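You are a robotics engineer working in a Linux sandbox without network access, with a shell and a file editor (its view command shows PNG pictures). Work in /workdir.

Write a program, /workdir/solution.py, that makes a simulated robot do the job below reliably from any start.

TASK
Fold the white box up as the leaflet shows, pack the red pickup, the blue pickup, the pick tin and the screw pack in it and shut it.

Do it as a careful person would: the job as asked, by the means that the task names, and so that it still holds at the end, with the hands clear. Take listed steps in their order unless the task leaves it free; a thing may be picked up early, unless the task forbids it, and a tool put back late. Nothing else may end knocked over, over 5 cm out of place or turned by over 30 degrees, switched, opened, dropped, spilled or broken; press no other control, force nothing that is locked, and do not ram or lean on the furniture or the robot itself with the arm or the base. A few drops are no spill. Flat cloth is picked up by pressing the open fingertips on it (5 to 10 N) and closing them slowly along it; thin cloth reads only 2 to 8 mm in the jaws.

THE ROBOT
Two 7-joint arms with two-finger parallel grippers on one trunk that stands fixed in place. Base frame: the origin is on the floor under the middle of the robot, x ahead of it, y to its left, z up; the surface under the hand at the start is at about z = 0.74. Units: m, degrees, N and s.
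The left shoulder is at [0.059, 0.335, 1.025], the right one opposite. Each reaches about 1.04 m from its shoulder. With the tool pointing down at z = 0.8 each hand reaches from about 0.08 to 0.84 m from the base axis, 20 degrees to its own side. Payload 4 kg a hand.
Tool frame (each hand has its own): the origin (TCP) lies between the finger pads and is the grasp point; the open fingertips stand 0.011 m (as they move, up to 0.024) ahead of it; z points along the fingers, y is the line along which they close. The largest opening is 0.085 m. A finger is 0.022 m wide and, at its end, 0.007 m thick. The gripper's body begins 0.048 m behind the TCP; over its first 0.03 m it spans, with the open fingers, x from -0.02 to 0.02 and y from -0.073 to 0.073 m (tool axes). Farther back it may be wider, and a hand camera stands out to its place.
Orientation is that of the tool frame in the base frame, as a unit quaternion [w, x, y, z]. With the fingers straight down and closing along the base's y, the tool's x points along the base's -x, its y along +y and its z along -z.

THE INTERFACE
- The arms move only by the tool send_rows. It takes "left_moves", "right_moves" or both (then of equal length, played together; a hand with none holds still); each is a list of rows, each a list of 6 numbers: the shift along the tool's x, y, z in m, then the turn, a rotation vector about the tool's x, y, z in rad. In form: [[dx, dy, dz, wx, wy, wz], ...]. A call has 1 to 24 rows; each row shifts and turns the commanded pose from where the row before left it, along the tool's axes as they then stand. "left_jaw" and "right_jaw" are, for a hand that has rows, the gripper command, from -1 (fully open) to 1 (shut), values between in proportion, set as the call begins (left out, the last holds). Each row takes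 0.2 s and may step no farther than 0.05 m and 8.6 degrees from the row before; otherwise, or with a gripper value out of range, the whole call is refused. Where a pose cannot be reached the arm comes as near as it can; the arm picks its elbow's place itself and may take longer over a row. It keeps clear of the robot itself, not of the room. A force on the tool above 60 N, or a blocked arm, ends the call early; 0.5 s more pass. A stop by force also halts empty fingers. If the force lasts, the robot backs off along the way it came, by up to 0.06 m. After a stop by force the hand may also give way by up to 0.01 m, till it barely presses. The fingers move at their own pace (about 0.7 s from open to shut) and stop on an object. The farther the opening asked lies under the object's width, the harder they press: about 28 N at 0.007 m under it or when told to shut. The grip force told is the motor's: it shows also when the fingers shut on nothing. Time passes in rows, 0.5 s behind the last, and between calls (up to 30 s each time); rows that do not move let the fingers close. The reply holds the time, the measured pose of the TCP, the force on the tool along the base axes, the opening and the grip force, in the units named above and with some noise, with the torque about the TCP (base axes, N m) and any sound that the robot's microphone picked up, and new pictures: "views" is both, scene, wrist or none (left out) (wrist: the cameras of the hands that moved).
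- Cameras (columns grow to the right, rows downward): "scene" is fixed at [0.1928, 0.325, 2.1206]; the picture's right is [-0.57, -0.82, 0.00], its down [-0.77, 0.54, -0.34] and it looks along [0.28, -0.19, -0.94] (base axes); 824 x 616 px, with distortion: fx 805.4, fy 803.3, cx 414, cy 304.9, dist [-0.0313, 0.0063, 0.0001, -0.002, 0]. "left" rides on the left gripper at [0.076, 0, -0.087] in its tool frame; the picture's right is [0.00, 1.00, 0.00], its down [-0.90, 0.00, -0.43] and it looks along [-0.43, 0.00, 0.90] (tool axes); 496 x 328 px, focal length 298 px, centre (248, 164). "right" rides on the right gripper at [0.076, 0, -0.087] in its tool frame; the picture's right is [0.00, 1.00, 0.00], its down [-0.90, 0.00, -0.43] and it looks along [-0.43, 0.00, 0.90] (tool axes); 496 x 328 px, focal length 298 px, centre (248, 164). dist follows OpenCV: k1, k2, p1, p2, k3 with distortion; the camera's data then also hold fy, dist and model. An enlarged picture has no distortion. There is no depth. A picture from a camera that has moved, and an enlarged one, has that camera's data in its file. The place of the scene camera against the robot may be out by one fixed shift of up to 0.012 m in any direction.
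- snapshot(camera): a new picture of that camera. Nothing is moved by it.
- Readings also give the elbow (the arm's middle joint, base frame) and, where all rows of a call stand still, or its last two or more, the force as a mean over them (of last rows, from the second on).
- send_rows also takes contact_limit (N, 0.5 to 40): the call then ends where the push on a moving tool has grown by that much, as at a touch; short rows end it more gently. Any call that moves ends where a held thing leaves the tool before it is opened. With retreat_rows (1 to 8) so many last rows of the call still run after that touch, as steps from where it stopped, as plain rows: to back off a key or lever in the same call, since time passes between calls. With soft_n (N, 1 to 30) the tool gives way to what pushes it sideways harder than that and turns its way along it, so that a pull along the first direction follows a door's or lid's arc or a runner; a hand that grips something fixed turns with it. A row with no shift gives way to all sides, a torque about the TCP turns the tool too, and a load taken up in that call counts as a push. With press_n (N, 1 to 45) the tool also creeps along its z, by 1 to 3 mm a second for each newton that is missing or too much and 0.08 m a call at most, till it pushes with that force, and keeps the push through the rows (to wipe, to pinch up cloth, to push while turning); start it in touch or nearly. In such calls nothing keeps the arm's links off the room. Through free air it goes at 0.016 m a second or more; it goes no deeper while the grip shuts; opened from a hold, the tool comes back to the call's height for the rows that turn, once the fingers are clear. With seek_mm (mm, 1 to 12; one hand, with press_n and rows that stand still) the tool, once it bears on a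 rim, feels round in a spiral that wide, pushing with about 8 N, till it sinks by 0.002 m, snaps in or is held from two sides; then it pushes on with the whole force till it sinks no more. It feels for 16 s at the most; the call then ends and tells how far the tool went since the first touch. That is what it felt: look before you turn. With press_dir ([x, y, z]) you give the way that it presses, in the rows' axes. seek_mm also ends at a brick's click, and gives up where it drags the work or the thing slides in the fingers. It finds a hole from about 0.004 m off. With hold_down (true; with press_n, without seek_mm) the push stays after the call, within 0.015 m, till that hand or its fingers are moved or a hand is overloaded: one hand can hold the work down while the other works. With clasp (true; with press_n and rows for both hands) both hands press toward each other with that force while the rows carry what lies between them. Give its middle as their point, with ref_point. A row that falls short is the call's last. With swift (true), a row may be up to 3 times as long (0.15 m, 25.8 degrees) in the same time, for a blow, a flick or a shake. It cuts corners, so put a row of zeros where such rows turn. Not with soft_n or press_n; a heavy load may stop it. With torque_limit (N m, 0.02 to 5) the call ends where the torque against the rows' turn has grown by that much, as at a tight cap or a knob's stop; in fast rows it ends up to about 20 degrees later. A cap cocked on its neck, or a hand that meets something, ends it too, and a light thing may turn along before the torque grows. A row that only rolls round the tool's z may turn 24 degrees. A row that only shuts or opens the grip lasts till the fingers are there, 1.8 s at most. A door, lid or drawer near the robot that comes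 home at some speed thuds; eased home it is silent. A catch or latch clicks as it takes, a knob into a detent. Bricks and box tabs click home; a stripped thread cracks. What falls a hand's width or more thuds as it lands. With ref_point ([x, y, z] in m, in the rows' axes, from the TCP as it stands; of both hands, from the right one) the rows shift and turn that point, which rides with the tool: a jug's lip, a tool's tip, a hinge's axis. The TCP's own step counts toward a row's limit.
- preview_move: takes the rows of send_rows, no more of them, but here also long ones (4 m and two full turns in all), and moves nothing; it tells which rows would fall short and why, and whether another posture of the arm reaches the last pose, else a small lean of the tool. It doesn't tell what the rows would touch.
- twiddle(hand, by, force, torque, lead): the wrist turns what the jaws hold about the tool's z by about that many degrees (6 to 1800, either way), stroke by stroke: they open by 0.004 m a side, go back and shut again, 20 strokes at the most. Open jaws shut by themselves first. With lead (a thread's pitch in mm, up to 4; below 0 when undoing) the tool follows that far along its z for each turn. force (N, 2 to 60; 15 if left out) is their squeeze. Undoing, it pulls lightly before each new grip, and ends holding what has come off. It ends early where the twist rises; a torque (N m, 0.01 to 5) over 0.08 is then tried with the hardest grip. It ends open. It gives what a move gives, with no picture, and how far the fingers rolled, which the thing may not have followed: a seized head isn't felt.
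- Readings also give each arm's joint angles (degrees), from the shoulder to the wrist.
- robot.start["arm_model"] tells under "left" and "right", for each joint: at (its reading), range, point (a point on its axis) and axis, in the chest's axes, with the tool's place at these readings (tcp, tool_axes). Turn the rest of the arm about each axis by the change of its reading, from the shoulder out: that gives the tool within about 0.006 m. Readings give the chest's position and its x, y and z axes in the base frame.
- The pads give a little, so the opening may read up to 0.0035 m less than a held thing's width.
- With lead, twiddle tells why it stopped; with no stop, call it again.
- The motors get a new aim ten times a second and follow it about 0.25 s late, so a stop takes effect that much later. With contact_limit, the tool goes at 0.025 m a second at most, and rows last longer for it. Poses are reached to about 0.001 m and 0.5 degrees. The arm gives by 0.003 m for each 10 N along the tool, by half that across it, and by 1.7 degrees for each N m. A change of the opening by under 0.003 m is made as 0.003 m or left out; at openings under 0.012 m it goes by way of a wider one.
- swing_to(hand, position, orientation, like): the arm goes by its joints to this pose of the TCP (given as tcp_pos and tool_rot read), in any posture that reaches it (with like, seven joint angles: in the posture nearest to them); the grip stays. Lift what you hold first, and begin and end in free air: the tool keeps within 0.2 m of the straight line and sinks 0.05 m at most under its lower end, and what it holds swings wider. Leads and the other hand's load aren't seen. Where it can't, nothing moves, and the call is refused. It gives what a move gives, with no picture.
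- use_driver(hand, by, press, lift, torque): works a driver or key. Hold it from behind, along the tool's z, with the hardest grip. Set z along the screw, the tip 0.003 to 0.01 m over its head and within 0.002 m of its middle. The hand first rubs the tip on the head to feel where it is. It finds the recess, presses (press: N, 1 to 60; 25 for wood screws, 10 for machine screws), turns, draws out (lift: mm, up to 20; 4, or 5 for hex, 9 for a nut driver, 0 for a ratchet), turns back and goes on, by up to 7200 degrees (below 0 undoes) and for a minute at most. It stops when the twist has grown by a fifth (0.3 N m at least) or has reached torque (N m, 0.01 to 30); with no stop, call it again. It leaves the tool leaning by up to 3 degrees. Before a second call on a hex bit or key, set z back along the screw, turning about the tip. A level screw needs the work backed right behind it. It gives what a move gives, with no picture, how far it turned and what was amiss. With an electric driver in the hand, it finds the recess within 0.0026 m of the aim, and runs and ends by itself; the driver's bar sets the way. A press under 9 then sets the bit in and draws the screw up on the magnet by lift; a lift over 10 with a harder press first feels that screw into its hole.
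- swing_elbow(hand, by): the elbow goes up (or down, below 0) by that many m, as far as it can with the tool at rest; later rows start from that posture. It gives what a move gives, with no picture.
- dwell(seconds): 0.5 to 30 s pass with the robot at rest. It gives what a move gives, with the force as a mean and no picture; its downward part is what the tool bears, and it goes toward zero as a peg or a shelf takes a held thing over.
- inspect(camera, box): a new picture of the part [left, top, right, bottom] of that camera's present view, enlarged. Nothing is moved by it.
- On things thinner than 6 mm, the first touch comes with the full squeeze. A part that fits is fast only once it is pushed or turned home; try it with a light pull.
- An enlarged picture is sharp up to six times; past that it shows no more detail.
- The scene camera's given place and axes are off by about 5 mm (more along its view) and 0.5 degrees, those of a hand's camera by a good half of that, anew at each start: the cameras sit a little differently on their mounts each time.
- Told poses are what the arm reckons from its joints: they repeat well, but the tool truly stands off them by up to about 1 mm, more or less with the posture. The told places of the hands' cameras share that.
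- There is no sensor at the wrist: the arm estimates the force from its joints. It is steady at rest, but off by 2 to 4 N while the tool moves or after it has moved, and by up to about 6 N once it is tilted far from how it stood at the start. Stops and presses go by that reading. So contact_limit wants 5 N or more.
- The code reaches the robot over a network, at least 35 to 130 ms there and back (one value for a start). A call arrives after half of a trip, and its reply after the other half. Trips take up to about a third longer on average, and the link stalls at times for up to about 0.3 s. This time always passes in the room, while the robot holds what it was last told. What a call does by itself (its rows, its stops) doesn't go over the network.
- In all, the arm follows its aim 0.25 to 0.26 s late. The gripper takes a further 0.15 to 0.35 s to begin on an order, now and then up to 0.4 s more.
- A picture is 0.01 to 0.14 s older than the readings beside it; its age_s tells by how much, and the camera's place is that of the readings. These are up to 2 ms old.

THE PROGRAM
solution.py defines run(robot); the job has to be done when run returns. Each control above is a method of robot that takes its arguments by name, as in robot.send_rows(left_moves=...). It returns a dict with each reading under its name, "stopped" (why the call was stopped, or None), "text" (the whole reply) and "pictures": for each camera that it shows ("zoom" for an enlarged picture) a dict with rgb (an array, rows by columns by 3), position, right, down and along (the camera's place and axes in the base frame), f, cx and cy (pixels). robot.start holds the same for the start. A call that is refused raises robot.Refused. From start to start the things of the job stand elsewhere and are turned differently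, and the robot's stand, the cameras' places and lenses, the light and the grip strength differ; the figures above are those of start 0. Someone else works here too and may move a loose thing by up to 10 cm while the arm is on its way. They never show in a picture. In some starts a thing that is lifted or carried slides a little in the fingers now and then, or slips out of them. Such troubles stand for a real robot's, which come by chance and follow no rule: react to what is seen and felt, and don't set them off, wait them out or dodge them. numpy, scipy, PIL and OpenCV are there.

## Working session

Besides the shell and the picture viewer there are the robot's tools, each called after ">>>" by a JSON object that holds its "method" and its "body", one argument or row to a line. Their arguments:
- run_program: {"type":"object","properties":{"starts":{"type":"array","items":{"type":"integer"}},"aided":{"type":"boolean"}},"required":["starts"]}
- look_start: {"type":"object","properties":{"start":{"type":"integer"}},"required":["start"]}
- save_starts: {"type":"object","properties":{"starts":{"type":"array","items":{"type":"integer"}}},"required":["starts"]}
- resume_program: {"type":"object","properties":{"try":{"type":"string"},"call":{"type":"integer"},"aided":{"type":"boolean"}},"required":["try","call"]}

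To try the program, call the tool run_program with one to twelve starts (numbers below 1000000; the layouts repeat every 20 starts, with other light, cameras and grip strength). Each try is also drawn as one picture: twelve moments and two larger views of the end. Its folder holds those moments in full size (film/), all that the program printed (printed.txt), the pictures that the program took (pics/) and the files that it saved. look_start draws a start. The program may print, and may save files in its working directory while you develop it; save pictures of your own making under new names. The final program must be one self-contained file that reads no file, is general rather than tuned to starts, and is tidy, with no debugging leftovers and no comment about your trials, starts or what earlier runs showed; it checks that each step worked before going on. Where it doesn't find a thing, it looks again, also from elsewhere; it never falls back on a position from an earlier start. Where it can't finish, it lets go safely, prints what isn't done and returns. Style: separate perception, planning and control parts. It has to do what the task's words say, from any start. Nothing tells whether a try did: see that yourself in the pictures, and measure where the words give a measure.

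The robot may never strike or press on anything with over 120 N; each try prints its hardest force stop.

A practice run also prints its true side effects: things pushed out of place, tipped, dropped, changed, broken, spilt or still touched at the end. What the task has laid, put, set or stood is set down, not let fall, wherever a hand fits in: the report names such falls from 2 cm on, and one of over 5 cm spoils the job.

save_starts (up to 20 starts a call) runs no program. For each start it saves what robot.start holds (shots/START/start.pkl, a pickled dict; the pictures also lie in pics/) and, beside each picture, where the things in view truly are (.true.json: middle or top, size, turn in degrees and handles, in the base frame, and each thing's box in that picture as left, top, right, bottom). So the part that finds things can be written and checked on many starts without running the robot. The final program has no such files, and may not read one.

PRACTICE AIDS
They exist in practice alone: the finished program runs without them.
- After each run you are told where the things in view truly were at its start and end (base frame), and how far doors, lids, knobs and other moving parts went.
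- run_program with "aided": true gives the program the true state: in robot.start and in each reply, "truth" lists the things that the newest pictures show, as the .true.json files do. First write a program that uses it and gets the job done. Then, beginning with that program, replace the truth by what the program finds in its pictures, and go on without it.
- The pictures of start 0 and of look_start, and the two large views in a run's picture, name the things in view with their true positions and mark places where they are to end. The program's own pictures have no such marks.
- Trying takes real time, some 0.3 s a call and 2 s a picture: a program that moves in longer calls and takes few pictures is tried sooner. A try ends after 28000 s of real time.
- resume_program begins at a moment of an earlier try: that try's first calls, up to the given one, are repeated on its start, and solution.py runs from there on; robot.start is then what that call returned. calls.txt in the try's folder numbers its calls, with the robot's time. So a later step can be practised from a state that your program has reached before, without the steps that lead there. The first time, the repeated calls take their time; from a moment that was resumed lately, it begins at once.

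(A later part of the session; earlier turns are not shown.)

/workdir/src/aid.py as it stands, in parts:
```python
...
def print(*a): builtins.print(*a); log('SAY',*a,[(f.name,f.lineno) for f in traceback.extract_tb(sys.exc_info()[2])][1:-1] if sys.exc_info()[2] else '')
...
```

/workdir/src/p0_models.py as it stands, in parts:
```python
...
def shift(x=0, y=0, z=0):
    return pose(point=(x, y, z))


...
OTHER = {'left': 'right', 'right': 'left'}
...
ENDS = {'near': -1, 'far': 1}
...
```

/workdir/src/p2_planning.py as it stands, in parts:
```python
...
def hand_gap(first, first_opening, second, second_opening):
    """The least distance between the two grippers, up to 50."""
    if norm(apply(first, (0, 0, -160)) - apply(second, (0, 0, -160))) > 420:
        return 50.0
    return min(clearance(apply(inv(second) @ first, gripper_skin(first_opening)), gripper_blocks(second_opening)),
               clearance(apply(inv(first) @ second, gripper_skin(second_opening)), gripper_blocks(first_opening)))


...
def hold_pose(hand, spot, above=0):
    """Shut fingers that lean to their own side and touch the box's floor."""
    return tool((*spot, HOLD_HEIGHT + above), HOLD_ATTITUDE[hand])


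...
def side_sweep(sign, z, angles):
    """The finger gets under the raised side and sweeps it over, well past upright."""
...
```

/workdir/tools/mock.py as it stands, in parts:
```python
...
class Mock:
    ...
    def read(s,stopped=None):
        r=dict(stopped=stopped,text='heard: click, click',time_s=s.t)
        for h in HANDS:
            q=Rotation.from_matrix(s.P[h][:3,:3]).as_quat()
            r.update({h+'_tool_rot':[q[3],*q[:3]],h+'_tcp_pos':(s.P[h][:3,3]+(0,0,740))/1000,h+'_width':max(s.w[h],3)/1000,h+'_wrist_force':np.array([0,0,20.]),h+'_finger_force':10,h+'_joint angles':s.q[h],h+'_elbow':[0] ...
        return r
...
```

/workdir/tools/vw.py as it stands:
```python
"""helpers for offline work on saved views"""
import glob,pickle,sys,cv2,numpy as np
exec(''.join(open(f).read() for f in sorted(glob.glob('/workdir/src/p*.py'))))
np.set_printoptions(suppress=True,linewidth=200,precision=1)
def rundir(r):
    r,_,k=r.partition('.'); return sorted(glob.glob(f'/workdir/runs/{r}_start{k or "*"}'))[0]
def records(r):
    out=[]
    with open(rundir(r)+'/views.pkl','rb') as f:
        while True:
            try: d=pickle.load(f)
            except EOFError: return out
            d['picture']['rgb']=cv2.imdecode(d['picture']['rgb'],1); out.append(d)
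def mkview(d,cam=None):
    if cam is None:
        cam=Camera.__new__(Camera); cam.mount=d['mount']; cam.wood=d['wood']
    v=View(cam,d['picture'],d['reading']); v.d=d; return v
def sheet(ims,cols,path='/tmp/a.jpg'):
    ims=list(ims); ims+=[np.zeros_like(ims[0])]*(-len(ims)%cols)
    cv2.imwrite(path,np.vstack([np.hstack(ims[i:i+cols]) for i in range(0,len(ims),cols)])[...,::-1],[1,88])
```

>>> {"method": "run_program", "body": {
  "starts": [44,46,47,32,52,53,54,55],
  "aided": true
}}

```text
start 44: the program ran to its end; ended at 954 s after 417 calls; force stops 0; side effects: none; picture: runs/088_start44/film.png
truly, at the start (base frame, m): white box middle [0.397, 0.057, 0.741], turned -8.0 degrees; red pickup middle [0.342, -0.267, 0.75], turned -172.0 degrees; white box inside top [0.398, 0.059, 0.743], turned -8.0 degrees; blue pickup middle [0.539, -0.16, 0.75], turned 22.0 degrees; pick tin middle [0.442, -0.179, 0.749], turned 175.0 degrees; screw pack middle [0.543, -0.259, 0.749], turned -70.0 degrees; box leaflet middle [0.711, 0.131, 0.873], turned -90.0 degrees; white box right back ear middle [0.521, 0.14, 0.741], turned to 0.0 degrees (shut 90.0, open 0.0); white box right lid wing middle [0.526, 0.239, 0.741], turned to 0.0 degrees (shut 90.0, open 0.0); white box right side middle [0.507, 0.041, 0.741], turned to 0.0 degrees (shut 90.0, open 0.0); white box back wall middle [0.412, 0.157, 0.741], turned to -0.0 degrees (shut 90.0, open 0.0); jack socket middle [0.595, -0.39, 0.755], turned -96.0 degrees; control pot middle [0.529, -0.39, 0.756], turned -85.0 degrees; white box lid middle [0.426, 0.251, 0.741], turned to 0.0 degrees (shut 90.0, open 0.0); bare control plate middle [0.57, -0.55, 0.758], turned -90.0 degrees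; control pot middle [0.459, -0.388, 0.756], turned -102.0 degrees
truly, at the end (base frame, m): white box middle [0.451, 0.06, 0.741], turned 0.0 degrees; red pickup middle [0.421, 0.091, 0.753], turned 0.0 degrees; white box inside top [0.451, 0.062, 0.743], turned 0.0 degrees; blue pickup middle [0.42, 0.035, 0.753], turned 180.0 degrees; pick tin middle [0.498, 0.095, 0.752], turned -125.0 degrees; screw pack middle [0.501, 0.032, 0.752], turned -90.0 degrees; white box wall top middle [0.452, -0.014, 0.79], turned to 79.9 degrees (shut 90.0, open 0.0); white box front wall middle [0.452, -0.017, 0.766], turned to 89.5 degrees (shut 90.0, open 0.0); white box inner wall middle [0.451, -0.01, 0.767], turned to 99.1 degrees (shut 90.0, open 0.0); white box lid flap middle [0.451, -0.005, 0.77], turned to 87.0 degrees (shut 90.0, open 0.0); white box lid middle [0.451, 0.067, 0.79], turned to 92.6 degrees (shut 90.0, open 0.0); white box left lid wing middle [0.368, 0.064, 0.771], turned to 87.7 degrees (shut 90.0, open 0.0); white box right lid wing middle [0.534, 0.065, 0.771], turned to 87.6 degrees (shut 90.0, open 0.0); white box left side middle [0.364, 0.059, 0.766], turned to 89.5 degrees (shut 90.0, open 0.0); white box right side middle [0.538, 0.061, 0.766], turned to 89.2 degrees (shut 90.0, open 0.0); cream dome knob middle [0.48, -0.325, 0.749], turned 90.0 degrees
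truly, parts that move: white box right back ear turns from 90 (shut) to 0 (open) degrees: 0 at the start, -7.3 to 146.5 on the way, 89.6 at the end; white box right lid wing turns from 90 (shut) to 0 (open) degrees: 0 at the start, 0 to 103.3 on the way, 87.6 at the end; white box right side turns from 90 (shut) to 0 (open) degrees: 0 at the start, 0 to 138.1 on the way, 89.2 at the end; white box back wall turns from 90 (shut) to 0 (open) degrees: -0 at the start, -1.4 to 90.5 on the way, 87.4 at the end; white box lid turns from 90 (shut) to 0 (open) degrees: 0 at the start, -0.7 to 92.6 on the way, 92.6 at the end; white box left lid wing turns from 90 (shut) to 0 (open) degrees: 0 at the start, 0 to 103.6 on the way, 87.7 at the end; white box inner wall turns from 90 (shut) to 0 (open) degrees: 0 at the start, 0 to 111.1 on the way, 99.1 at the end; white box lid flap turns from 90 (shut) to 0 (open) degrees: 0 at the start, -0.8 to 107 on the way, 87 at the end
Trouble while trying to fold the sides up: the hands would run into each other.
DONE

start 46: the program ran to its end; ended at 1070 s after 505 calls; force stops 0; side effects: none; picture: runs/088_start46/film.png
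truly, at the start (base frame, m): white box middle [0.358, 0.239, 0.741], turned -27.0 degrees; red pickup middle [0.265, -0.052, 0.75], turned -155.0 degrees; white box inside top [0.359, 0.241, 0.743], turned -27.0 degrees; blue pickup middle [0.529, 0.086, 0.75], turned 66.0 degrees; pick tin middle [0.461, -0.154, 0.749], turned 137.0 degrees; screw pack middle [0.371, -0.046, 0.749], turned -180.0 degrees; cream dome knob middle [0.5, -0.225, 0.749], turned 90.0 degrees; cream dome knob middle [0.43, -0.225, 0.749], turned 90.0 degrees; jack socket middle [0.545, -0.29, 0.755], turned -96.0 degrees; white box right lid wing middle [0.539, 0.37, 0.741], turned to 0.0 degrees (shut 90.0, open 0.0); control pot middle [0.479, -0.29, 0.756], turned -85.0 degrees; white box lid middle [0.449, 0.413, 0.741], turned to 0.0 degrees (shut 90.0, open 0.0); white box lid flap middle [0.491, 0.494, 0.741], turned to 0.0 degrees (shut 90.0, open 0.0); control pot middle [0.409, -0.288, 0.756], turned -102.0 degrees; cream dome knob middle [0.36, -0.225, 0.749], turned 90.0 degrees; white box right back ear middle [0.502, 0.277, 0.741], turned to 0.0 degrees (shut 90.0, open 0.0)
truly, at the end (base frame, m): white box middle [0.398, 0.214, 0.741], turned 1.0 degrees; red pickup middle [0.37, 0.244, 0.753], turned 1.0 degrees; white box inside top [0.398, 0.216, 0.743], turned 1.0 degrees; blue pickup middle [0.368, 0.189, 0.753], turned -180.0 degrees; pick tin middle [0.445, 0.249, 0.752], turned -161.0 degrees; screw pack middle [0.449, 0.188, 0.752], turned 91.0 degrees; white box wall top middle [0.4, 0.141, 0.79], turned to 79.9 degrees (shut 90.0, open 0.0); white box front wall middle [0.4, 0.138, 0.766], turned to 89.5 degrees (shut 90.0, open 0.0); white box inner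 wall middle [0.4, 0.145, 0.767], turned to 99.2 degrees (shut 90.0, open 0.0); white box lid flap middle [0.4, 0.149, 0.768], turned to 86.5 degrees (shut 90.0, open 0.0); white box lid middle [0.398, 0.222, 0.789], turned to 93.2 degrees (shut 90.0, open 0.0); white box right lid wing middle [0.481, 0.22, 0.77], turned to 87.7 degrees (shut 90.0, open 0.0); white box left lid wing middle [0.316, 0.217, 0.77], turned to 87.8 degrees (shut 90.0, open 0.0); white box right side middle [0.485, 0.216, 0.766], turned to 89.3 degrees (shut 90.0, open 0.0); white box left side middle [0.312, 0.213, 0.766], turned to 89.9 degrees (shut 90.0, open 0.0); white box back wall middle [0.397, 0.292, 0.766], turned to 87.4 degrees (shut 90.0, open 0.0)
truly, parts that move: white box right lid wing turns from 90 (shut) to 0 (open) degrees: 0 at the start, 0 to 103 on the way, 87.7 at the end; white box lid turns from 90 (shut) to 0 (open) degrees: 0 at the start, -0.7 to 93.2 on the way, 93.2 at the end; white box lid flap turns from 90 (shut) to 0 (open) degrees: 0 at the start, -1.1 to 107.1 on the way, 86.5 at the end; white box right back ear turns from 90 (shut) to 0 (open) degrees: 0 at the start, -8.3 to 148 on the way, 89.6 at the end; white box right side turns from 90 (shut) to 0 (open) degrees: 0 at the start, 0 to 138.5 on the way, 89.3 at the end; white box back wall turns from 90 (shut) to 0 (open) degrees: -0 at the start, -1.5 to 90.4 on the way, 87.4 at the end; white box front wall turns from 90 (shut) to 0 (open) degrees: -0 at the start, -0 to 90.6 on the way, 89.5 at the end; white box right front ear turns from 90 (shut) to 0 (open) degrees: -0 at the start, -8.3 to 136.7 on the way, 89.6 at the end
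Trouble while trying to fold the sides up: the hands would run into each other.
Trouble while trying to fold the sides up: the hands would run into each other.
DONE

start 47: the program ran to its end; ended at 354 s after 160 calls; force stops 0; side effects: none; picture: runs/088_start47/film.png
truly, at the start (base frame, m): white box middle [0.539, 0.189, 0.741], turned 7.0 degrees; red pickup middle [0.572, -0.117, 0.75], turned 95.0 degrees; white box inside top [0.539, 0.191, 0.743], turned 7.0 degrees; blue pickup middle [0.49, -0.074, 0.75], turned 50.0 degrees; pick tin middle [0.669, -0.053, 0.749], turned 131.0 degrees; screw pack middle [0.779, -0.075, 0.749], turned -13.0 degrees; cream dome knob middle [0.51, -0.225, 0.749], turned 90.0 degrees; cream dome knob middle [0.58, -0.225, 0.749], turned 90.0 degrees; control pot middle [0.489, -0.291, 0.756], turned -82.0 degrees; control pot middle [0.559, -0.288, 0.756], turned -102.0 degrees; cream dome knob middle [0.65, -0.225, 0.749], turned 90.0 degrees; control pot middle [0.629, -0.29, 0.756], turned -85.0 degrees; white box back wall middle [0.528, 0.289, 0.741], turned to -0.0 degrees (shut 90.0, open 0.0); white box left side middle [0.43, 0.177, 0.741], turned to 0.0 degrees (shut 90.0, open 0.0); white box left back ear middle [0.418, 0.276, 0.741], turned to 0.0 degrees (shut 90.0, open 0.0); white box front wall middle [0.551, 0.089, 0.741], turned to -0.0 degrees (shut 90.0, open 0.0)
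truly, at the end (base frame, m): white box middle [0.542, 0.154, 0.742], turned 3.0 degrees; red pickup middle [0.572, -0.117, 0.75], turned 95.0 degrees; white box inside top [0.542, 0.156, 0.743], turned 3.0 degrees; blue pickup middle [0.49, -0.074, 0.75], turned 50.0 degrees; pick tin middle [0.669, -0.053, 0.749], turned 131.0 degrees; screw pack middle [0.779, -0.075, 0.749], turned -13.0 degrees; white box right side middle [0.643, 0.159, 0.76], turned to 50.2 degrees (shut 90.0, open 0.0); white box left front ear middle [0.454, 0.048, 0.765], turned to -1.2 degrees (shut 90.0, open 0.0); white box left side middle [0.45, 0.15, 0.765], turned to 78.3 degrees (shut 90.0, open 0.0); white box right back ear middle [0.639, 0.259, 0.76], turned to 0.1 degrees (shut 90.0, open 0.0); white box front wall middle [0.546, 0.053, 0.742], turned to -0.0 degrees (shut 90.0, open 0.0); white box right front ear middle [0.648, 0.056, 0.76], turned to 0.0 degrees (shut 90.0, open 0.0); white box wall top middle [0.547, 0.026, 0.742], turned to 0.0 degrees (shut 90.0, open 0.0); box leaflet middle [0.813, 0.293, 0.873], turned -80.0 degrees; white box inner wall middle [0.548, -0.001, 0.742], turned to -0.0 degrees (shut 90.0, open 0.0); white box left back ear middle [0.445, 0.25, 0.765], turned to -1.2 degrees (shut 90.0, open 0.0)
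truly, parts that move: white box back wall turns from 90 (shut) to 0 (open) degrees: -0 at the start, -0 to -0 on the way, 0 at the end; white box left side turns from 90 (shut) to 0 (open) degrees: 0 at the start, 0 to 135.5 on the way, 78.3 at the end; white box left back ear turns from 90 (shut) to 0 (open) degrees: 0 at the start, -2.2 to 0 on the way, -1.2 at the end; white box front wall turns from 90 (shut) to 0 (open) degrees: -0 at the start, -0 to 0.1 on the way, -0 at the end; white box left lid wing turns from 90 (shut) to 0 (open) degrees: 0 at the start, 0 to 0 on the way, 0 at the end; white box left front ear turns from 90 (shut) to 0 (open) degrees: -0 at the start, -2.2 to -0 on the way, -1.2 at the end; white box lid turns from 90 (shut) to 0 (open) degrees: 0 at the start, 0 to 0 on the way, -0 at the end; white box lid flap turns from 90 (shut) to 0 (open) degrees: 0 at the start, 0 to 0 on the way, 0 at the end
Trouble while trying to fold the sides up: the hands would run into each other.
Trouble while trying to fold the sides up: the hands would run into each other.
Trouble while trying to fold the sides up: the hands would run into each other.
FAIL 2 Trouble('the robot could not fold the sides up')

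start 32: the program ran to its end; ended at 848 s after 409 calls; force stops 0; side effects: none; picture: runs/088_start32/film.png
truly, at the start (base frame, m): white box middle [0.481, 0.086, 0.741], turned -6.0 degrees; red pickup middle [0.384, -0.197, 0.75], turned 43.0 degrees; white box inside top [0.481, 0.087, 0.743], turned -6.0 degrees; blue pickup middle [0.476, -0.189, 0.75], turned -79.0 degrees; pick tin middle [0.603, -0.109, 0.749], turned 129.0 degrees; screw pack middle [0.591, -0.265, 0.749], turned 178.0 degrees; cream dome knob middle [0.46, -0.325, 0.749], turned 90.0 degrees; cream dome knob middle [0.53, -0.325, 0.749], turned 90.0 degrees; control pot middle [0.439, -0.391, 0.756], turned -82.0 degrees; control pot middle [0.509, -0.388, 0.756], turned -102.0 degrees; white box left side middle [0.371, 0.097, 0.741], turned to 0.0 degrees (shut 90.0, open 0.0); cream dome knob middle [0.6, -0.325, 0.749], turned 90.0 degrees; white box front wall middle [0.47, -0.014, 0.741], turned to -0.0 degrees (shut 90.0, open 0.0); white box back wall middle [0.491, 0.186, 0.741], turned to -0.0 degrees (shut 90.0, open 0.0); white box wall top middle [0.468, -0.042, 0.741], turned to -0.0 degrees (shut 90.0, open 0.0); control pot middle [0.579, -0.39, 0.756], turned -85.0 degrees
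truly, at the end (base frame, m): white box middle [0.474, 0.089, 0.741], turned 0.0 degrees; red pickup middle [0.446, 0.119, 0.753], turned -179.0 degrees; white box inside top [0.474, 0.091, 0.743], turned 0.0 degrees; blue pickup middle [0.446, 0.063, 0.753], turned 1.0 degrees; pick tin middle [0.521, 0.125, 0.752], turned -170.0 degrees; screw pack middle [0.525, 0.061, 0.752], turned -89.0 degrees; white box wall top middle [0.475, 0.015, 0.79], turned to 79.8 degrees (shut 90.0, open 0.0); white box front wall middle [0.475, 0.012, 0.766], turned to 89.5 degrees (shut 90.0, open 0.0); white box inner wall middle [0.475, 0.019, 0.767], turned to 99.3 degrees (shut 90.0, open 0.0); white box lid flap middle [0.475, 0.024, 0.77], turned to 87.1 degrees (shut 90.0, open 0.0); white box lid middle [0.474, 0.096, 0.79], turned to 92.5 degrees (shut 90.0, open 0.0); white box right lid wing middle [0.557, 0.094, 0.771], turned to 87.6 degrees (shut 90.0, open 0.0); white box left lid wing middle [0.392, 0.092, 0.771], turned to 87.8 degrees (shut 90.0, open 0.0); white box right side middle [0.561, 0.09, 0.766], turned to 89.2 degrees (shut 90.0, open 0.0); white box left side middle [0.388, 0.088, 0.766], turned to 89.9 degrees (shut 90.0, open 0.0); white box back wall middle [0.474, 0.167, 0.766], turned to 87.4 degrees (shut 90.0, open 0.0)
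truly, parts that move: white box left side turns from 90 (shut) to 0 (open) degrees: 0 at the start, 0 to 135.4 on the way, 89.9 at the end; white box front wall turns from 90 (shut) to 0 (open) degrees: -0 at the start, -0 to 90.5 on the way, 89.5 at the end; white box back wall turns from 90 (shut) to 0 (open) degrees: -0 at the start, -1.3 to 90.5 on the way, 87.4 at the end; white box wall top turns from 90 (shut) to 0 (open) degrees: -0 at the start, -0 to 97.3 on the way, 79.8 at the end; white box left front ear turns from 90 (shut) to 0 (open) degrees: -0 at the start, -2 to 135.2 on the way, 89.6 at the end; white box left back ear turns from 90 (shut) to 0 (open) degrees: 0 at the start, -2 to 148.5 on the way, 89.4 at the end; white box left lid wing turns from 90 (shut) to 0 (open) degrees: 0 at the start, 0 to 103.6 on the way, 87.8 at the end; white box lid turns from 90 (shut) to 0 (open) degrees: 0 at the start, -0.7 to 92.5 on the way, 92.5 at the end
DONE

start 52: the program ran to its end; ended at 767 s after 370 calls; force stops 0; side effects: none; picture: runs/088_start52/film.png
truly, at the start (base frame, m): white box middle [0.481, 0.086, 0.741], turned -6.0 degrees; red pickup middle [0.384, -0.197, 0.75], turned 43.0 degrees; white box inside top [0.481, 0.087, 0.743], turned -6.0 degrees; blue pickup middle [0.476, -0.189, 0.75], turned -79.0 degrees; pick tin middle [0.603, -0.109, 0.749], turned 129.0 degrees; screw pack middle [0.591, -0.265, 0.749], turned 178.0 degrees; cream dome knob middle [0.46, -0.325, 0.749], turned 90.0 degrees; cream dome knob middle [0.53, -0.325, 0.749], turned 90.0 degrees; control pot middle [0.439, -0.391, 0.756], turned -82.0 degrees; control pot middle [0.509, -0.388, 0.756], turned -102.0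 degrees; white box front wall middle [0.47, -0.014, 0.741], turned to -0.0 degrees (shut 90.0, open 0.0); white box left side middle [0.371, 0.097, 0.741], turned to 0.0 degrees (shut 90.0, open 0.0); cream dome knob middle [0.6, -0.325, 0.749], turned 90.0 degrees; control pot middle [0.579, -0.39, 0.756], turned -85.0 degrees; white box wall top middle [0.468, -0.042, 0.741], turned to -0.0 degrees (shut 90.0, open 0.0); white box left front ear middle [0.36, -0.005, 0.741], turned to -0.0 degrees (shut 90.0, open 0.0)
truly, at the end (base frame, m): white box middle [0.474, 0.077, 0.741], turned 0.0 degrees; red pickup middle [0.443, 0.108, 0.753], turned 180.0 degrees; white box inside top [0.474, 0.079, 0.743], turned 0.0 degrees; blue pickup middle [0.441, 0.05, 0.753], turned 0.0 degrees; pick tin middle [0.518, 0.11, 0.752], turned -171.0 degrees; screw pack middle [0.522, 0.045, 0.752], turned -90.0 degrees; white box wall top middle [0.473, 0.004, 0.79], turned to 79.9 degrees (shut 90.0, open 0.0); white box front wall middle [0.473, 0.001, 0.766], turned to 89.5 degrees (shut 90.0, open 0.0); white box lid flap middle [0.473, 0.012, 0.771], turned to 87.5 degrees (shut 90.0, open 0.0); white box inner wall middle [0.473, 0.008, 0.767], turned to 99.1 degrees (shut 90.0, open 0.0); white box lid middle [0.474, 0.085, 0.79], turned to 92.1 degrees (shut 90.0, open 0.0); white box left lid wing middle [0.391, 0.082, 0.772], turned to 87.8 degrees (shut 90.0, open 0.0); white box right lid wing middle [0.556, 0.081, 0.772], turned to 87.6 degrees (shut 90.0, open 0.0); white box left side middle [0.387, 0.078, 0.766], turned to 89.9 degrees (shut 90.0, open 0.0); white box right side middle [0.56, 0.077, 0.766], turned to 89.1 degrees (shut 90.0, open 0.0); cream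 dome knob middle [0.46, -0.325, 0.749], turned 90.0 degrees
truly, parts that move: white box front wall turns from 90 (shut) to 0 (open) degrees: -0 at the start, -0 to 90.5 on the way, 89.5 at the end; white box left side turns from 90 (shut) to 0 (open) degrees: 0 at the start, 0 to 135.8 on the way, 89.9 at the end; white box wall top turns from 90 (shut) to 0 (open) degrees: -0 at the start, -0 to 95.1 on the way, 79.9 at the end; white box left front ear turns from 90 (shut) to 0 (open) degrees: -0 at the start, -2.8 to 137.1 on the way, 89.6 at the end; white box left back ear turns from 90 (shut) to 0 (open) degrees: 0 at the start, -2.7 to 147.3 on the way, 89.4 at the end; white box left lid wing turns from 90 (shut) to 0 (open) degrees: 0 at the start, 0 to 102.5 on the way, 87.8 at the end; white box back wall turns from 90 (shut) to 0 (open) degrees: -0 at the start, -1.2 to 90.5 on the way, 87.3 at the end; white box lid turns from 90 (shut) to 0 (open) degrees: 0 at the start, -0.8 to 92.1 on the way, 92.1 at the end
DONE

start 53: the program ran to its end; ended at 436 s after 191 calls; force stops 0; side effects: none; picture: runs/088_start53/film.png
truly, at the start (base frame, m): white box middle [0.521, 0.29, 0.742], turned 28.0 degrees; red pickup middle [0.391, -0.134, 0.75], turned 72.0 degrees; white box inside top [0.52, 0.291, 0.743], turned 28.0 degrees; blue pickup middle [0.369, 0.05, 0.75], turned 69.0 degrees; pick tin middle [0.541, 0.041, 0.749], turned -62.0 degrees; screw pack middle [0.498, -0.083, 0.749], turned -134.0 degrees; cream dome knob middle [0.53, -0.175, 0.749], turned 90.0 degrees; cream dome knob middle [0.6, -0.175, 0.749], turned 90.0 degrees; cream dome knob middle [0.46, -0.175, 0.749], turned 90.0 degrees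; white box back wall middle [0.473, 0.379, 0.741], turned to 0.0 degrees (shut 90.0, open 0.0); white box right side middle [0.618, 0.342, 0.742], turned to 0.0 degrees (shut 90.0, open 0.0); control pot middle [0.509, -0.239, 0.756], turned -102.0 degrees; white box right back ear middle [0.571, 0.43, 0.741], turned to 0.0 degrees (shut 90.0, open 0.0); control pot middle [0.579, -0.241, 0.756], turned -85.0 degrees; control pot middle [0.439, -0.241, 0.756], turned -82.0 degrees; white box left side middle [0.423, 0.238, 0.742], turned to -0.0 degrees (shut 90.0, open 0.0)
truly, at the end (base frame, m): white box middle [0.499, 0.234, 0.742], turned 1.0 degrees; red pickup middle [0.391, -0.134, 0.75], turned 72.0 degrees; white box inside top [0.499, 0.236, 0.743], turned 1.0 degrees; blue pickup middle [0.369, 0.05, 0.75], turned 69.0 degrees; pick tin middle [0.542, 0.032, 0.749], turned -62.0 degrees; screw pack middle [0.498, -0.083, 0.749], turned -134.0 degrees; white box right side middle [0.598, 0.237, 0.762], turned to 58.0 degrees (shut 90.0, open 0.0); white box left front ear middle [0.41, 0.13, 0.765], turned to -0.9 degrees (shut 90.0, open 0.0); white box left side middle [0.408, 0.232, 0.765], turned to 79.3 degrees (shut 90.0, open 0.0); box leaflet middle [0.786, 0.241, 0.873], turned -90.0 degrees; white box right back ear middle [0.595, 0.337, 0.762], turned to 0.0 degrees (shut 90.0, open 0.0); white box front wall middle [0.501, 0.133, 0.741], turned to 0.0 degrees (shut 90.0, open 0.0); white box right front ear middle [0.6, 0.134, 0.762], turned to 0.0 degrees (shut 90.0, open 0.0); white box wall top middle [0.502, 0.106, 0.742], turned to 0.1 degrees (shut 90.0, open 0.0); white box inner wall middle [0.502, 0.079, 0.742], turned to -0.0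 degrees (shut 90.0, open 0.0); white box left back ear middle [0.405, 0.332, 0.765], turned to -0.9 degrees (shut 90.0, open 0.0)
truly, parts that move: white box back wall turns from 90 (shut) to 0 (open) degrees: 0 at the start, 0 to 0 on the way, -0 at the end; white box right side turns from 90 (shut) to 0 (open) degrees: 0 at the start, 0 to 106.3 on the way, 58 at the end; white box right back ear turns from 90 (shut) to 0 (open) degrees: 0 at the start, 0 to 0 on the way, 0 at the end; white box left side turns from 90 (shut) to 0 (open) degrees: -0 at the start, -0 to 136.9 on the way, 79.3 at the end; white box left back ear turns from 90 (shut) to 0 (open) degrees: 0 at the start, -5 to 0 on the way, -0.9 at the end; white box left front ear turns from 90 (shut) to 0 (open) degrees: -0 at the start, -5 to -0 on the way, -0.9 at the end; white box front wall turns from 90 (shut) to 0 (open) degrees: -0 at the start, -0 to -0 on the way, 0 at the end; white box left lid wing turns from 90 (shut) to 0 (open) degrees: 0 at the start, 0 to 0.1 on the way, 0.1 at the end
Trouble while trying to fold the sides up: the hands would run into each other.
Trouble while trying to fold the sides up: the hands would run into each other.
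Trouble while trying to fold the sides up: the hands would run into each other.
FAIL 2 Trouble('the robot could not fold the sides up')

start 54: the program ran to its end; ended at 1115 s after 528 calls; force stops 0; side effects: none; picture: runs/088_start54/film.png
truly, at the start (base frame, m): white box middle [0.545, 0.192, 0.741], turned 16.0 degrees; red pickup middle [0.448, -0.111, 0.75], turned 149.0 degrees; white box inside top [0.544, 0.194, 0.743], turned 16.0 degrees; blue pickup middle [0.622, -0.152, 0.75], turned 48.0 degrees; pick tin middle [0.65, -0.032, 0.749], turned -100.0 degrees; screw pack middle [0.759, -0.115, 0.749], turned -97.0 degrees; white box back wall middle [0.518, 0.289, 0.741], turned to -0.0 degrees (shut 90.0, open 0.0); cream dome knob middle [0.51, -0.225, 0.749], turned 90.0 degrees; control pot middle [0.489, -0.291, 0.756], turned -82.0 degrees; white box lid middle [0.492, 0.381, 0.741], turned to 0.0 degrees (shut 90.0, open 0.0); control pot middle [0.559, -0.289, 0.756], turned -102.0 degrees; cream dome knob middle [0.58, -0.225, 0.749], turned 90.0 degrees; white box right back ear middle [0.624, 0.318, 0.741], turned to 0.0 degrees (shut 90.0, open 0.0); white box right lid wing middle [0.588, 0.411, 0.741], turned to 0.0 degrees (shut 90.0, open 0.0); control pot middle [0.629, -0.291, 0.756], turned -85.0 degrees; cream dome knob middle [0.65, -0.225, 0.749], turned 90.0 degrees
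truly, at the end (base frame, m): white box middle [0.473, 0.115, 0.741], turned 1.0 degrees; red pickup middle [0.444, 0.144, 0.753], turned -179.0 degrees; white box inside top [0.473, 0.117, 0.743], turned 1.0 degrees; blue pickup middle [0.442, 0.089, 0.753], turned -179.0 degrees; pick tin middle [0.519, 0.149, 0.752], turned -82.0 degrees; screw pack middle [0.523, 0.09, 0.752], turned -89.0 degrees; white box wall top middle [0.474, 0.042, 0.79], turned to 80.5 degrees (shut 90.0, open 0.0); white box front wall middle [0.474, 0.038, 0.766], turned to 89.5 degrees (shut 90.0, open 0.0); white box inner wall middle [0.474, 0.045, 0.767], turned to 98.5 degrees (shut 90.0, open 0.0); white box lid flap middle [0.474, 0.05, 0.768], turned to 86.5 degrees (shut 90.0, open 0.0); white box lid middle [0.473, 0.122, 0.789], turned to 93.2 degrees (shut 90.0, open 0.0); white box left lid wing middle [0.391, 0.118, 0.77], turned to 87.8 degrees (shut 90.0, open 0.0); white box right lid wing middle [0.556, 0.12, 0.77], turned to 87.7 degrees (shut 90.0, open 0.0); white box left side middle [0.387, 0.114, 0.766], turned to 89.9 degrees (shut 90.0, open 0.0); white box right side middle [0.56, 0.116, 0.766], turned to 89.3 degrees (shut 90.0, open 0.0); white box back wall middle [0.472, 0.193, 0.766], turned to 87.4 degrees (shut 90.0, open 0.0)
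truly, parts that move: white box back wall turns from 90 (shut) to 0 (open) degrees: -0 at the start, -1.4 to 90.5 on the way, 87.4 at the end; white box lid turns from 90 (shut) to 0 (open) degrees: 0 at the start, -0.7 to 93.2 on the way, 93.2 at the end; white box right back ear turns from 90 (shut) to 0 (open) degrees: 0 at the start, -5.8 to 146.3 on the way, 89.6 at the end; white box right lid wing turns from 90 (shut) to 0 (open) degrees: 0 at the start, 0 to 103.3 on the way, 87.7 at the end; white box left back ear turns from 90 (shut) to 0 (open) degrees: 0 at the start, -1.4 to 144.8 on the way, 89.4 at the end; white box left side turns from 90 (shut) to 0 (open) degrees: 0 at the start, 0 to 135 on the way, 89.9 at the end; white box left lid wing turns from 90 (shut) to 0 (open) degrees: 0 at the start, 0 to 104.2 on the way, 87.8 at the end; white box left front ear turns from 90 (shut) to 0 (open) degrees: -0 at the start, -1.4 to 135.4 on the way, 89.6 at the end
Trouble while trying to fold the sides up: the hands would run into each other.
Trouble while trying to fold the sides up: the hands would run into each other.
DONE

start 55: the program ran to its end; ended at 389 s after 174 calls; force stops 0; side effects: none; picture: runs/088_start55/film.png
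truly, at the start (base frame, m): white box middle [0.509, 0.165, 0.741], turned 20.0 degrees; red pickup middle [0.753, -0.116, 0.75], turned 92.0 degrees; white box inside top [0.508, 0.166, 0.743], turned 20.0 degrees; blue pickup middle [0.561, -0.058, 0.75], turned 159.0 degrees; pick tin middle [0.666, -0.041, 0.749], turned -124.0 degrees; screw pack middle [0.486, -0.172, 0.749], turned -156.0 degrees; white box left back ear middle [0.371, 0.222, 0.741], turned to 0.0 degrees (shut 90.0, open 0.0); white box left side middle [0.404, 0.127, 0.741], turned to 0.0 degrees (shut 90.0, open 0.0); white box back wall middle [0.475, 0.26, 0.741], turned to -0.0 degrees (shut 90.0, open 0.0); cream dome knob middle [0.51, -0.225, 0.749], turned 90.0 degrees; white box left lid wing middle [0.347, 0.318, 0.741], turned to 0.0 degrees (shut 90.0, open 0.0); white box lid middle [0.442, 0.349, 0.741], turned to -0.0 degrees (shut 90.0, open 0.0); cream dome knob middle [0.58, -0.225, 0.749], turned 90.0 degrees; control pot middle [0.489, -0.291, 0.756], turned -82.0 degrees; white box left front ear middle [0.439, 0.031, 0.741], turned to -0.0 degrees (shut 90.0, open 0.0); white box front wall middle [0.542, 0.07, 0.741], turned to -0.0 degrees (shut 90.0, open 0.0)
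truly, at the end (base frame, m): white box middle [0.507, 0.153, 0.742], turned 2.0 degrees; red pickup middle [0.753, -0.116, 0.75], turned 92.0 degrees; white box inside top [0.507, 0.155, 0.743], turned 2.0 degrees; blue pickup middle [0.561, -0.058, 0.75], turned 159.0 degrees; pick tin middle [0.666, -0.041, 0.749], turned -124.0 degrees; screw pack middle [0.486, -0.172, 0.749], turned -156.0 degrees; white box right side middle [0.606, 0.157, 0.762], turned to 56.6 degrees (shut 90.0, open 0.0); white box left side middle [0.416, 0.15, 0.765], turned to 79.7 degrees (shut 90.0, open 0.0); white box left front ear middle [0.419, 0.048, 0.765], turned to -0.7 degrees (shut 90.0, open 0.0); white box right back ear middle [0.603, 0.257, 0.762], turned to 0.0 degrees (shut 90.0, open 0.0); white box front wall middle [0.51, 0.053, 0.741], turned to 0.0 degrees (shut 90.0, open 0.0); white box right front ear middle [0.61, 0.055, 0.762], turned to 0.0 degrees (shut 90.0, open 0.0); box leaflet middle [0.826, 0.176, 0.873], turned -87.0 degrees; white box wall top middle [0.511, 0.025, 0.742], turned to 0.1 degrees (shut 90.0, open 0.0); white box inner wall middle [0.512, -0.002, 0.742], turned to -0.0 degrees (shut 90.0, open 0.0); white box left back ear middle [0.412, 0.25, 0.765], turned to -0.7 degrees (shut 90.0, open 0.0)
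truly, parts that move: white box left back ear turns from 90 (shut) to 0 (open) degrees: 0 at the start, -6.7 to 0 on the way, -0.7 at the end; white box left side turns from 90 (shut) to 0 (open) degrees: 0 at the start, 0 to 137.8 on the way, 79.7 at the end; white box back wall turns from 90 (shut) to 0 (open) degrees: -0 at the start, -0 to -0 on the way, -0 at the end; white box left lid wing turns from 90 (shut) to 0 (open) degrees: 0 at the start, 0 to 0.1 on the way, 0.1 at the end; white box lid turns from 90 (shut) to 0 (open) degrees: -0 at the start, -0 to -0 on the way, 0 at the end; white box left front ear turns from 90 (shut) to 0 (open) degrees: -0 at the start, -6.7 to -0 on the way, -0.7 at the end; white box front wall turns from 90 (shut) to 0 (open) degrees: -0 at the start, -0 to 0.1 on the way, 0 at the end; white box right back ear turns from 90 (shut) to 0 (open) degrees: 0 at the start, 0 to 0 on the way, 0 at the end
Trouble while trying to fold the sides up: the hands would run into each other.
Trouble while trying to fold the sides up: the hands would run into each other.
Trouble while trying to fold the sides up: the hands would run into each other.
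FAIL 2 Trouble('the robot could not fold the sides up')
```

```bash
cd /workdir && grep -h "GAP" runs/088_start*/log.txt | cut -c1-150 | sort | uniq -c | sort -rn | head -12; for d in runs/088_start*; do echo -n "$d: "; grep -E "^[0-9]+ lift_side" $d/log.txt | awk 'NR%3==2' | sed -E 's/.* ([lr]) \[[^]]*\] e\[([^]]*)\] F\[([^]]*)\].* w0 s[0-9]+ J[-0-9,]+( E[0-9.]+)? *(ARMS[0-9]+)?(.*)/\1 e[\2]\6;/' | tr '\n' ' '; echo; done
```

```text
      2   GAP fold_side:1747 False [39 36 34 30 25 23 20 17 15 11 6 1 -3]
      1   GAP fold_side:1749 True [-3 4 10 14 16 20 27 34 37 40 44 44]
      1   GAP fold_side:1749 True [-3 4 10 13 15 20 26 34 36 40 43 43]
      1   GAP fold_side:1749 True [-3 4 10 13 15 20 26 34 36 39 43 43]
      1   GAP fold_side:1749 True [-2 5 11 13 15 20 27 34 37 40 43 43]
      1   GAP fold_side:1749 True [-2 4 11 14 16 21 27 35 37 40 44 44]
      1   GAP fold_side:1747 True [40 37 35 31 26 23 21 17 15 12 7 2 -2]
      1   GAP fold_side:1747 True [40 37 35 31 26 23 20 16 14 12 7 2 -2]
      1   GAP fold_side:1747 True [39 37 34 30 26 23 20 17 14 12 6 1 -3]
      1   GAP fold_side:1747 True [39 37 34 30 26 23 20 16 14 12 6 1 -3]
      1   GAP fold_side:1747 True [39 36 34 30 25 22 20 16 14 12 6 1 -3]
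      1   GAP fold_side:1747 False [38 36 34 30 25 22 20 16 14 11 5 1 -3]
runs/088_start32: r e[0 -0 0]; r e[-16 -1 -0]ns=29; l e[14 3 11]fs=41; 
runs/088_start44: r e[1 -1 1]; r e[-15 -2 1]ns=29; l e[15 1 10]fs=39; l e[1 1 -1]fs=68; l e[1 -0 -0]fs=89; l e[3 0 0]fs=99; 
runs/088_start46: r e[0 -1 0]; r e[0 -1 0]; r e[-12 -1 1]ns=34; l e[15 1 10]fs=39; l e[2 0 0]fs=69; l e[1 -0 0]fs=90; l e[3 -0 1]fs=100; 
runs/088_start47: r e[-0 -0 0]; r e[1 -0 0]; r e[-11 0 2]ns=36; l e[13 2 13]fs=44; l e[1 0 0]fs=73; l e[3 1 -0]fs=92; 
runs/088_start52: r e[-13 -1 0]ns=30; l e[14 3 11]fs=41; 
runs/088_start53: r e[0 -1 -0]| ARMS230 ; r e[-0 -1 -0]; r e[-11 -0 1]| ARMS229  ns=36; l e[14 2 12]fs=42; l e[1 -0 0]fs=72; l e[3 -0 -0]fs=91; l e[3 -0 1]fs=106; 
runs/088_start54: r e[-2 -1 1]; r e[-1 -1 0]; r e[-13 -0 -0]ns=32; l e[13 1 12]fs=43; l e[1 0 1]fs=72; l e[3 1 -0]fs=91; 
runs/088_start55: r e[-0 -0 1]ns=6; r e[-13 1 2]ns=39; l e[13 2 12]fs=42; l e[2 0 -0]fs=70; l e[3 1 -1]fs=91; l e[3 1 0]fs=106; 
```

```bash
cd /workdir && cat > /tmp/t.py <<'E'
exec(open('/workdir/tools/vw.py').read())
for end,worker in(('near','right'),('far','left')):
    sign=ENDS[end]; holder=OTHER[worker]
    for x,y in((38,12),(38,22),(38,26),(44,22),(46,12)):
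        H=hold_pose(holder,(-sign*x,-sign*y)); out=[]
        for dz in(0,-18):
            out.append(min(hand_gap(p,0,shift(z=dz)@H,0) for p in side_sweep(sign,0,range(57,148,10))))
        print(end,x,y,np.round(out,1))
E
python3 /tmp/t.py; for r in 088.54 088.46 088.32; do ./ps $r 'STEP|SAY|PICK|LOCATE|held|PLAN' 170; done
```

```text
near 38 12 [27.1 31.2]
near 38 22 [27.9 33.8]
near 38 26 [28.7 35. ]
near 44 22 [33.7 38.8]
near 46 12 [35.1 38.1]
far 38 12 [-3.9 -3.9]
far 38 22 [4.3 4.3]
far 38 26 [8.3 8.3]
far 44 22 [4.8 4.8]
far 46 12 [4.1 4.1]
STEP 0 find the box and the things call 0 t=0 real=0
STEP 1 lay the blank out with room around it call 38 t=59 real=36
 PLAN choose_folding_site [526 192 0] [] from [545 192 15] front 352 wall 700
STEP 2 fold the sides up call 72 t=131 real=87
SAY Trouble while trying to fold the sides up: the hands would run into each other. [('fold_sides', 1734), ('achieve', 1622), ('<lambda>', 1734), ('fold_side', 1747)]
SAY Trouble while trying to fold the sides up: the hands would run into each other. [('fold_sides', 1734), ('achieve', 1622), ('<lambda>', 1734), ('fold_side', 1747)]
STEP 3 fold the front ears in call 183 t=411 real=339
STEP 4 raise the front wall and lock the inner wall call 200 t=465 real=392
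STEP 5 fold the back ears in call 280 t=642 real=618
 PLAN choose_packing_site [472 114 0]
STEP 6 raise the back wall and fold the wings and the tuck flap call 307 t=702 real=714
STEP 7 pack the things call 362 t=814 real=871
 PICK red pickup True pitch0 roll0 open60 yaw-31 room9 gap9.8
 PICK blue pickup True pitch0 roll0 open60 yaw-132 room9 gap9.8
 PICK pick tin False pitch0 roll0 open70 yaw-60 room11 gap11.0
 LOCATE 418_locate pick tin [705 -108 10] yaw-139 up[0 0 100] (48, 48, 19) TRUE [705 -108 10] -101 0 [48 48 19]
 PICK pick tin True pitch0 roll0 open70 yaw-19 room11 gap11.0
 PICK screw pack True pitch12 roll0 open44 yaw-97 room4 gap7.0
 PLAN choose_parking [708 -140 -97]
 PICK screw pack True pitch0 roll0 open58 yaw-90 room9 gap9.6
STEP 8 shut the lid call 481 t=1023 real=1007
STEP 0 find the box and the things call 0 t=0 real=0
STEP 1 lay the blank out with room around it call 38 t=72 real=43
 PLAN choose_folding_site [394 269 0] [] from [359 239 -27] front 204 wall 700
STEP 2 fold the sides up call 71 t=146 real=99
SAY Trouble while trying to fold the sides up: the hands would run into each other. [('fold_sides', 1734), ('achieve', 1622), ('<lambda>', 1734), ('fold_side', 1747)]
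SAY Trouble while trying to fold the sides up: the hands would run into each other. [('fold_sides', 1734), ('achieve', 1622), ('<lambda>', 1734), ('fold_side', 1747)]
STEP 3 fold the front ears in call 185 t=426 real=363
STEP 4 raise the front wall and lock the inner wall call 202 t=479 real=415
STEP 5 fold the back ears in call 249 t=582 real=544
 PLAN choose_packing_site [393 209 0]
STEP 6 raise the back wall and fold the wings and the tuck flap call 276 t=642 real=635
STEP 7 pack the things call 331 t=761 real=815
 PICK red pickup True pitch0 roll0 open60 yaw-156 room9 gap9.8
 PICK blue pickup True pitch0 roll0 open60 yaw-114 room4 gap9.8
 PICK pick tin True pitch0 roll0 open70 yaw-60 room11 gap11.0
 PICK pick tin False pitch0 roll0 open70 yaw-150 room0 gap0.2
 LOCATE 403_locate pick tin [442 225 10] yaw-151 up[0 0 100] (48, 48, 19) TRUE [441 224 12] -163 0 [48 48 19]
 PICK pick tin True pitch0 roll0 open56 yaw-1 room3 gap3.8
 PICK screw pack True pitch0 roll0 open58 yaw0 room9 gap9.6
STEP 8 shut the lid call 458 t=981 real=974
STEP 0 find the box and the things call 0 t=0 real=0
STEP 1 lay the blank out with room around it call 38 t=60 real=38
 PLAN choose_folding_site [478 85 0] [] from [480 85 -5] front 304 wall 596
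STEP 2 fold the sides up call 58 t=104 real=65
STEP 3 fold the front ears in call 111 t=250 real=191
STEP 4 raise the front wall and lock the inner wall call 128 t=305 real=241
STEP 5 fold the back ears in call 171 t=401 real=340
 PLAN choose_packing_site [475 85 0]
STEP 6 raise the back wall and fold the wings and the tuck flap call 198 t=460 real=412
STEP 7 pack the things call 253 t=573 real=588
 PICK red pickup False pitch0 roll0 open60 yaw-136 room9 gap9.8
 LOCATE 280_locate red pickup [384 -193 10] yaw46 up[0 0 100] (89, 38, 21) TRUE [382 -194 10] 46 0 [89 38 21]
 PICK red pickup True pitch0 roll0 open60 yaw-134 room9 gap9.8
 PICK blue pickup True pitch0 roll0 open60 yaw-79 room9 gap9.8
 PICK pick tin True pitch0 roll0 open70 yaw-60 room11 gap11.0
 PICK screw pack True pitch0 roll0 open58 yaw180 room7 gap9.6
STEP 8 shut the lid call 362 t=756 real=735
```

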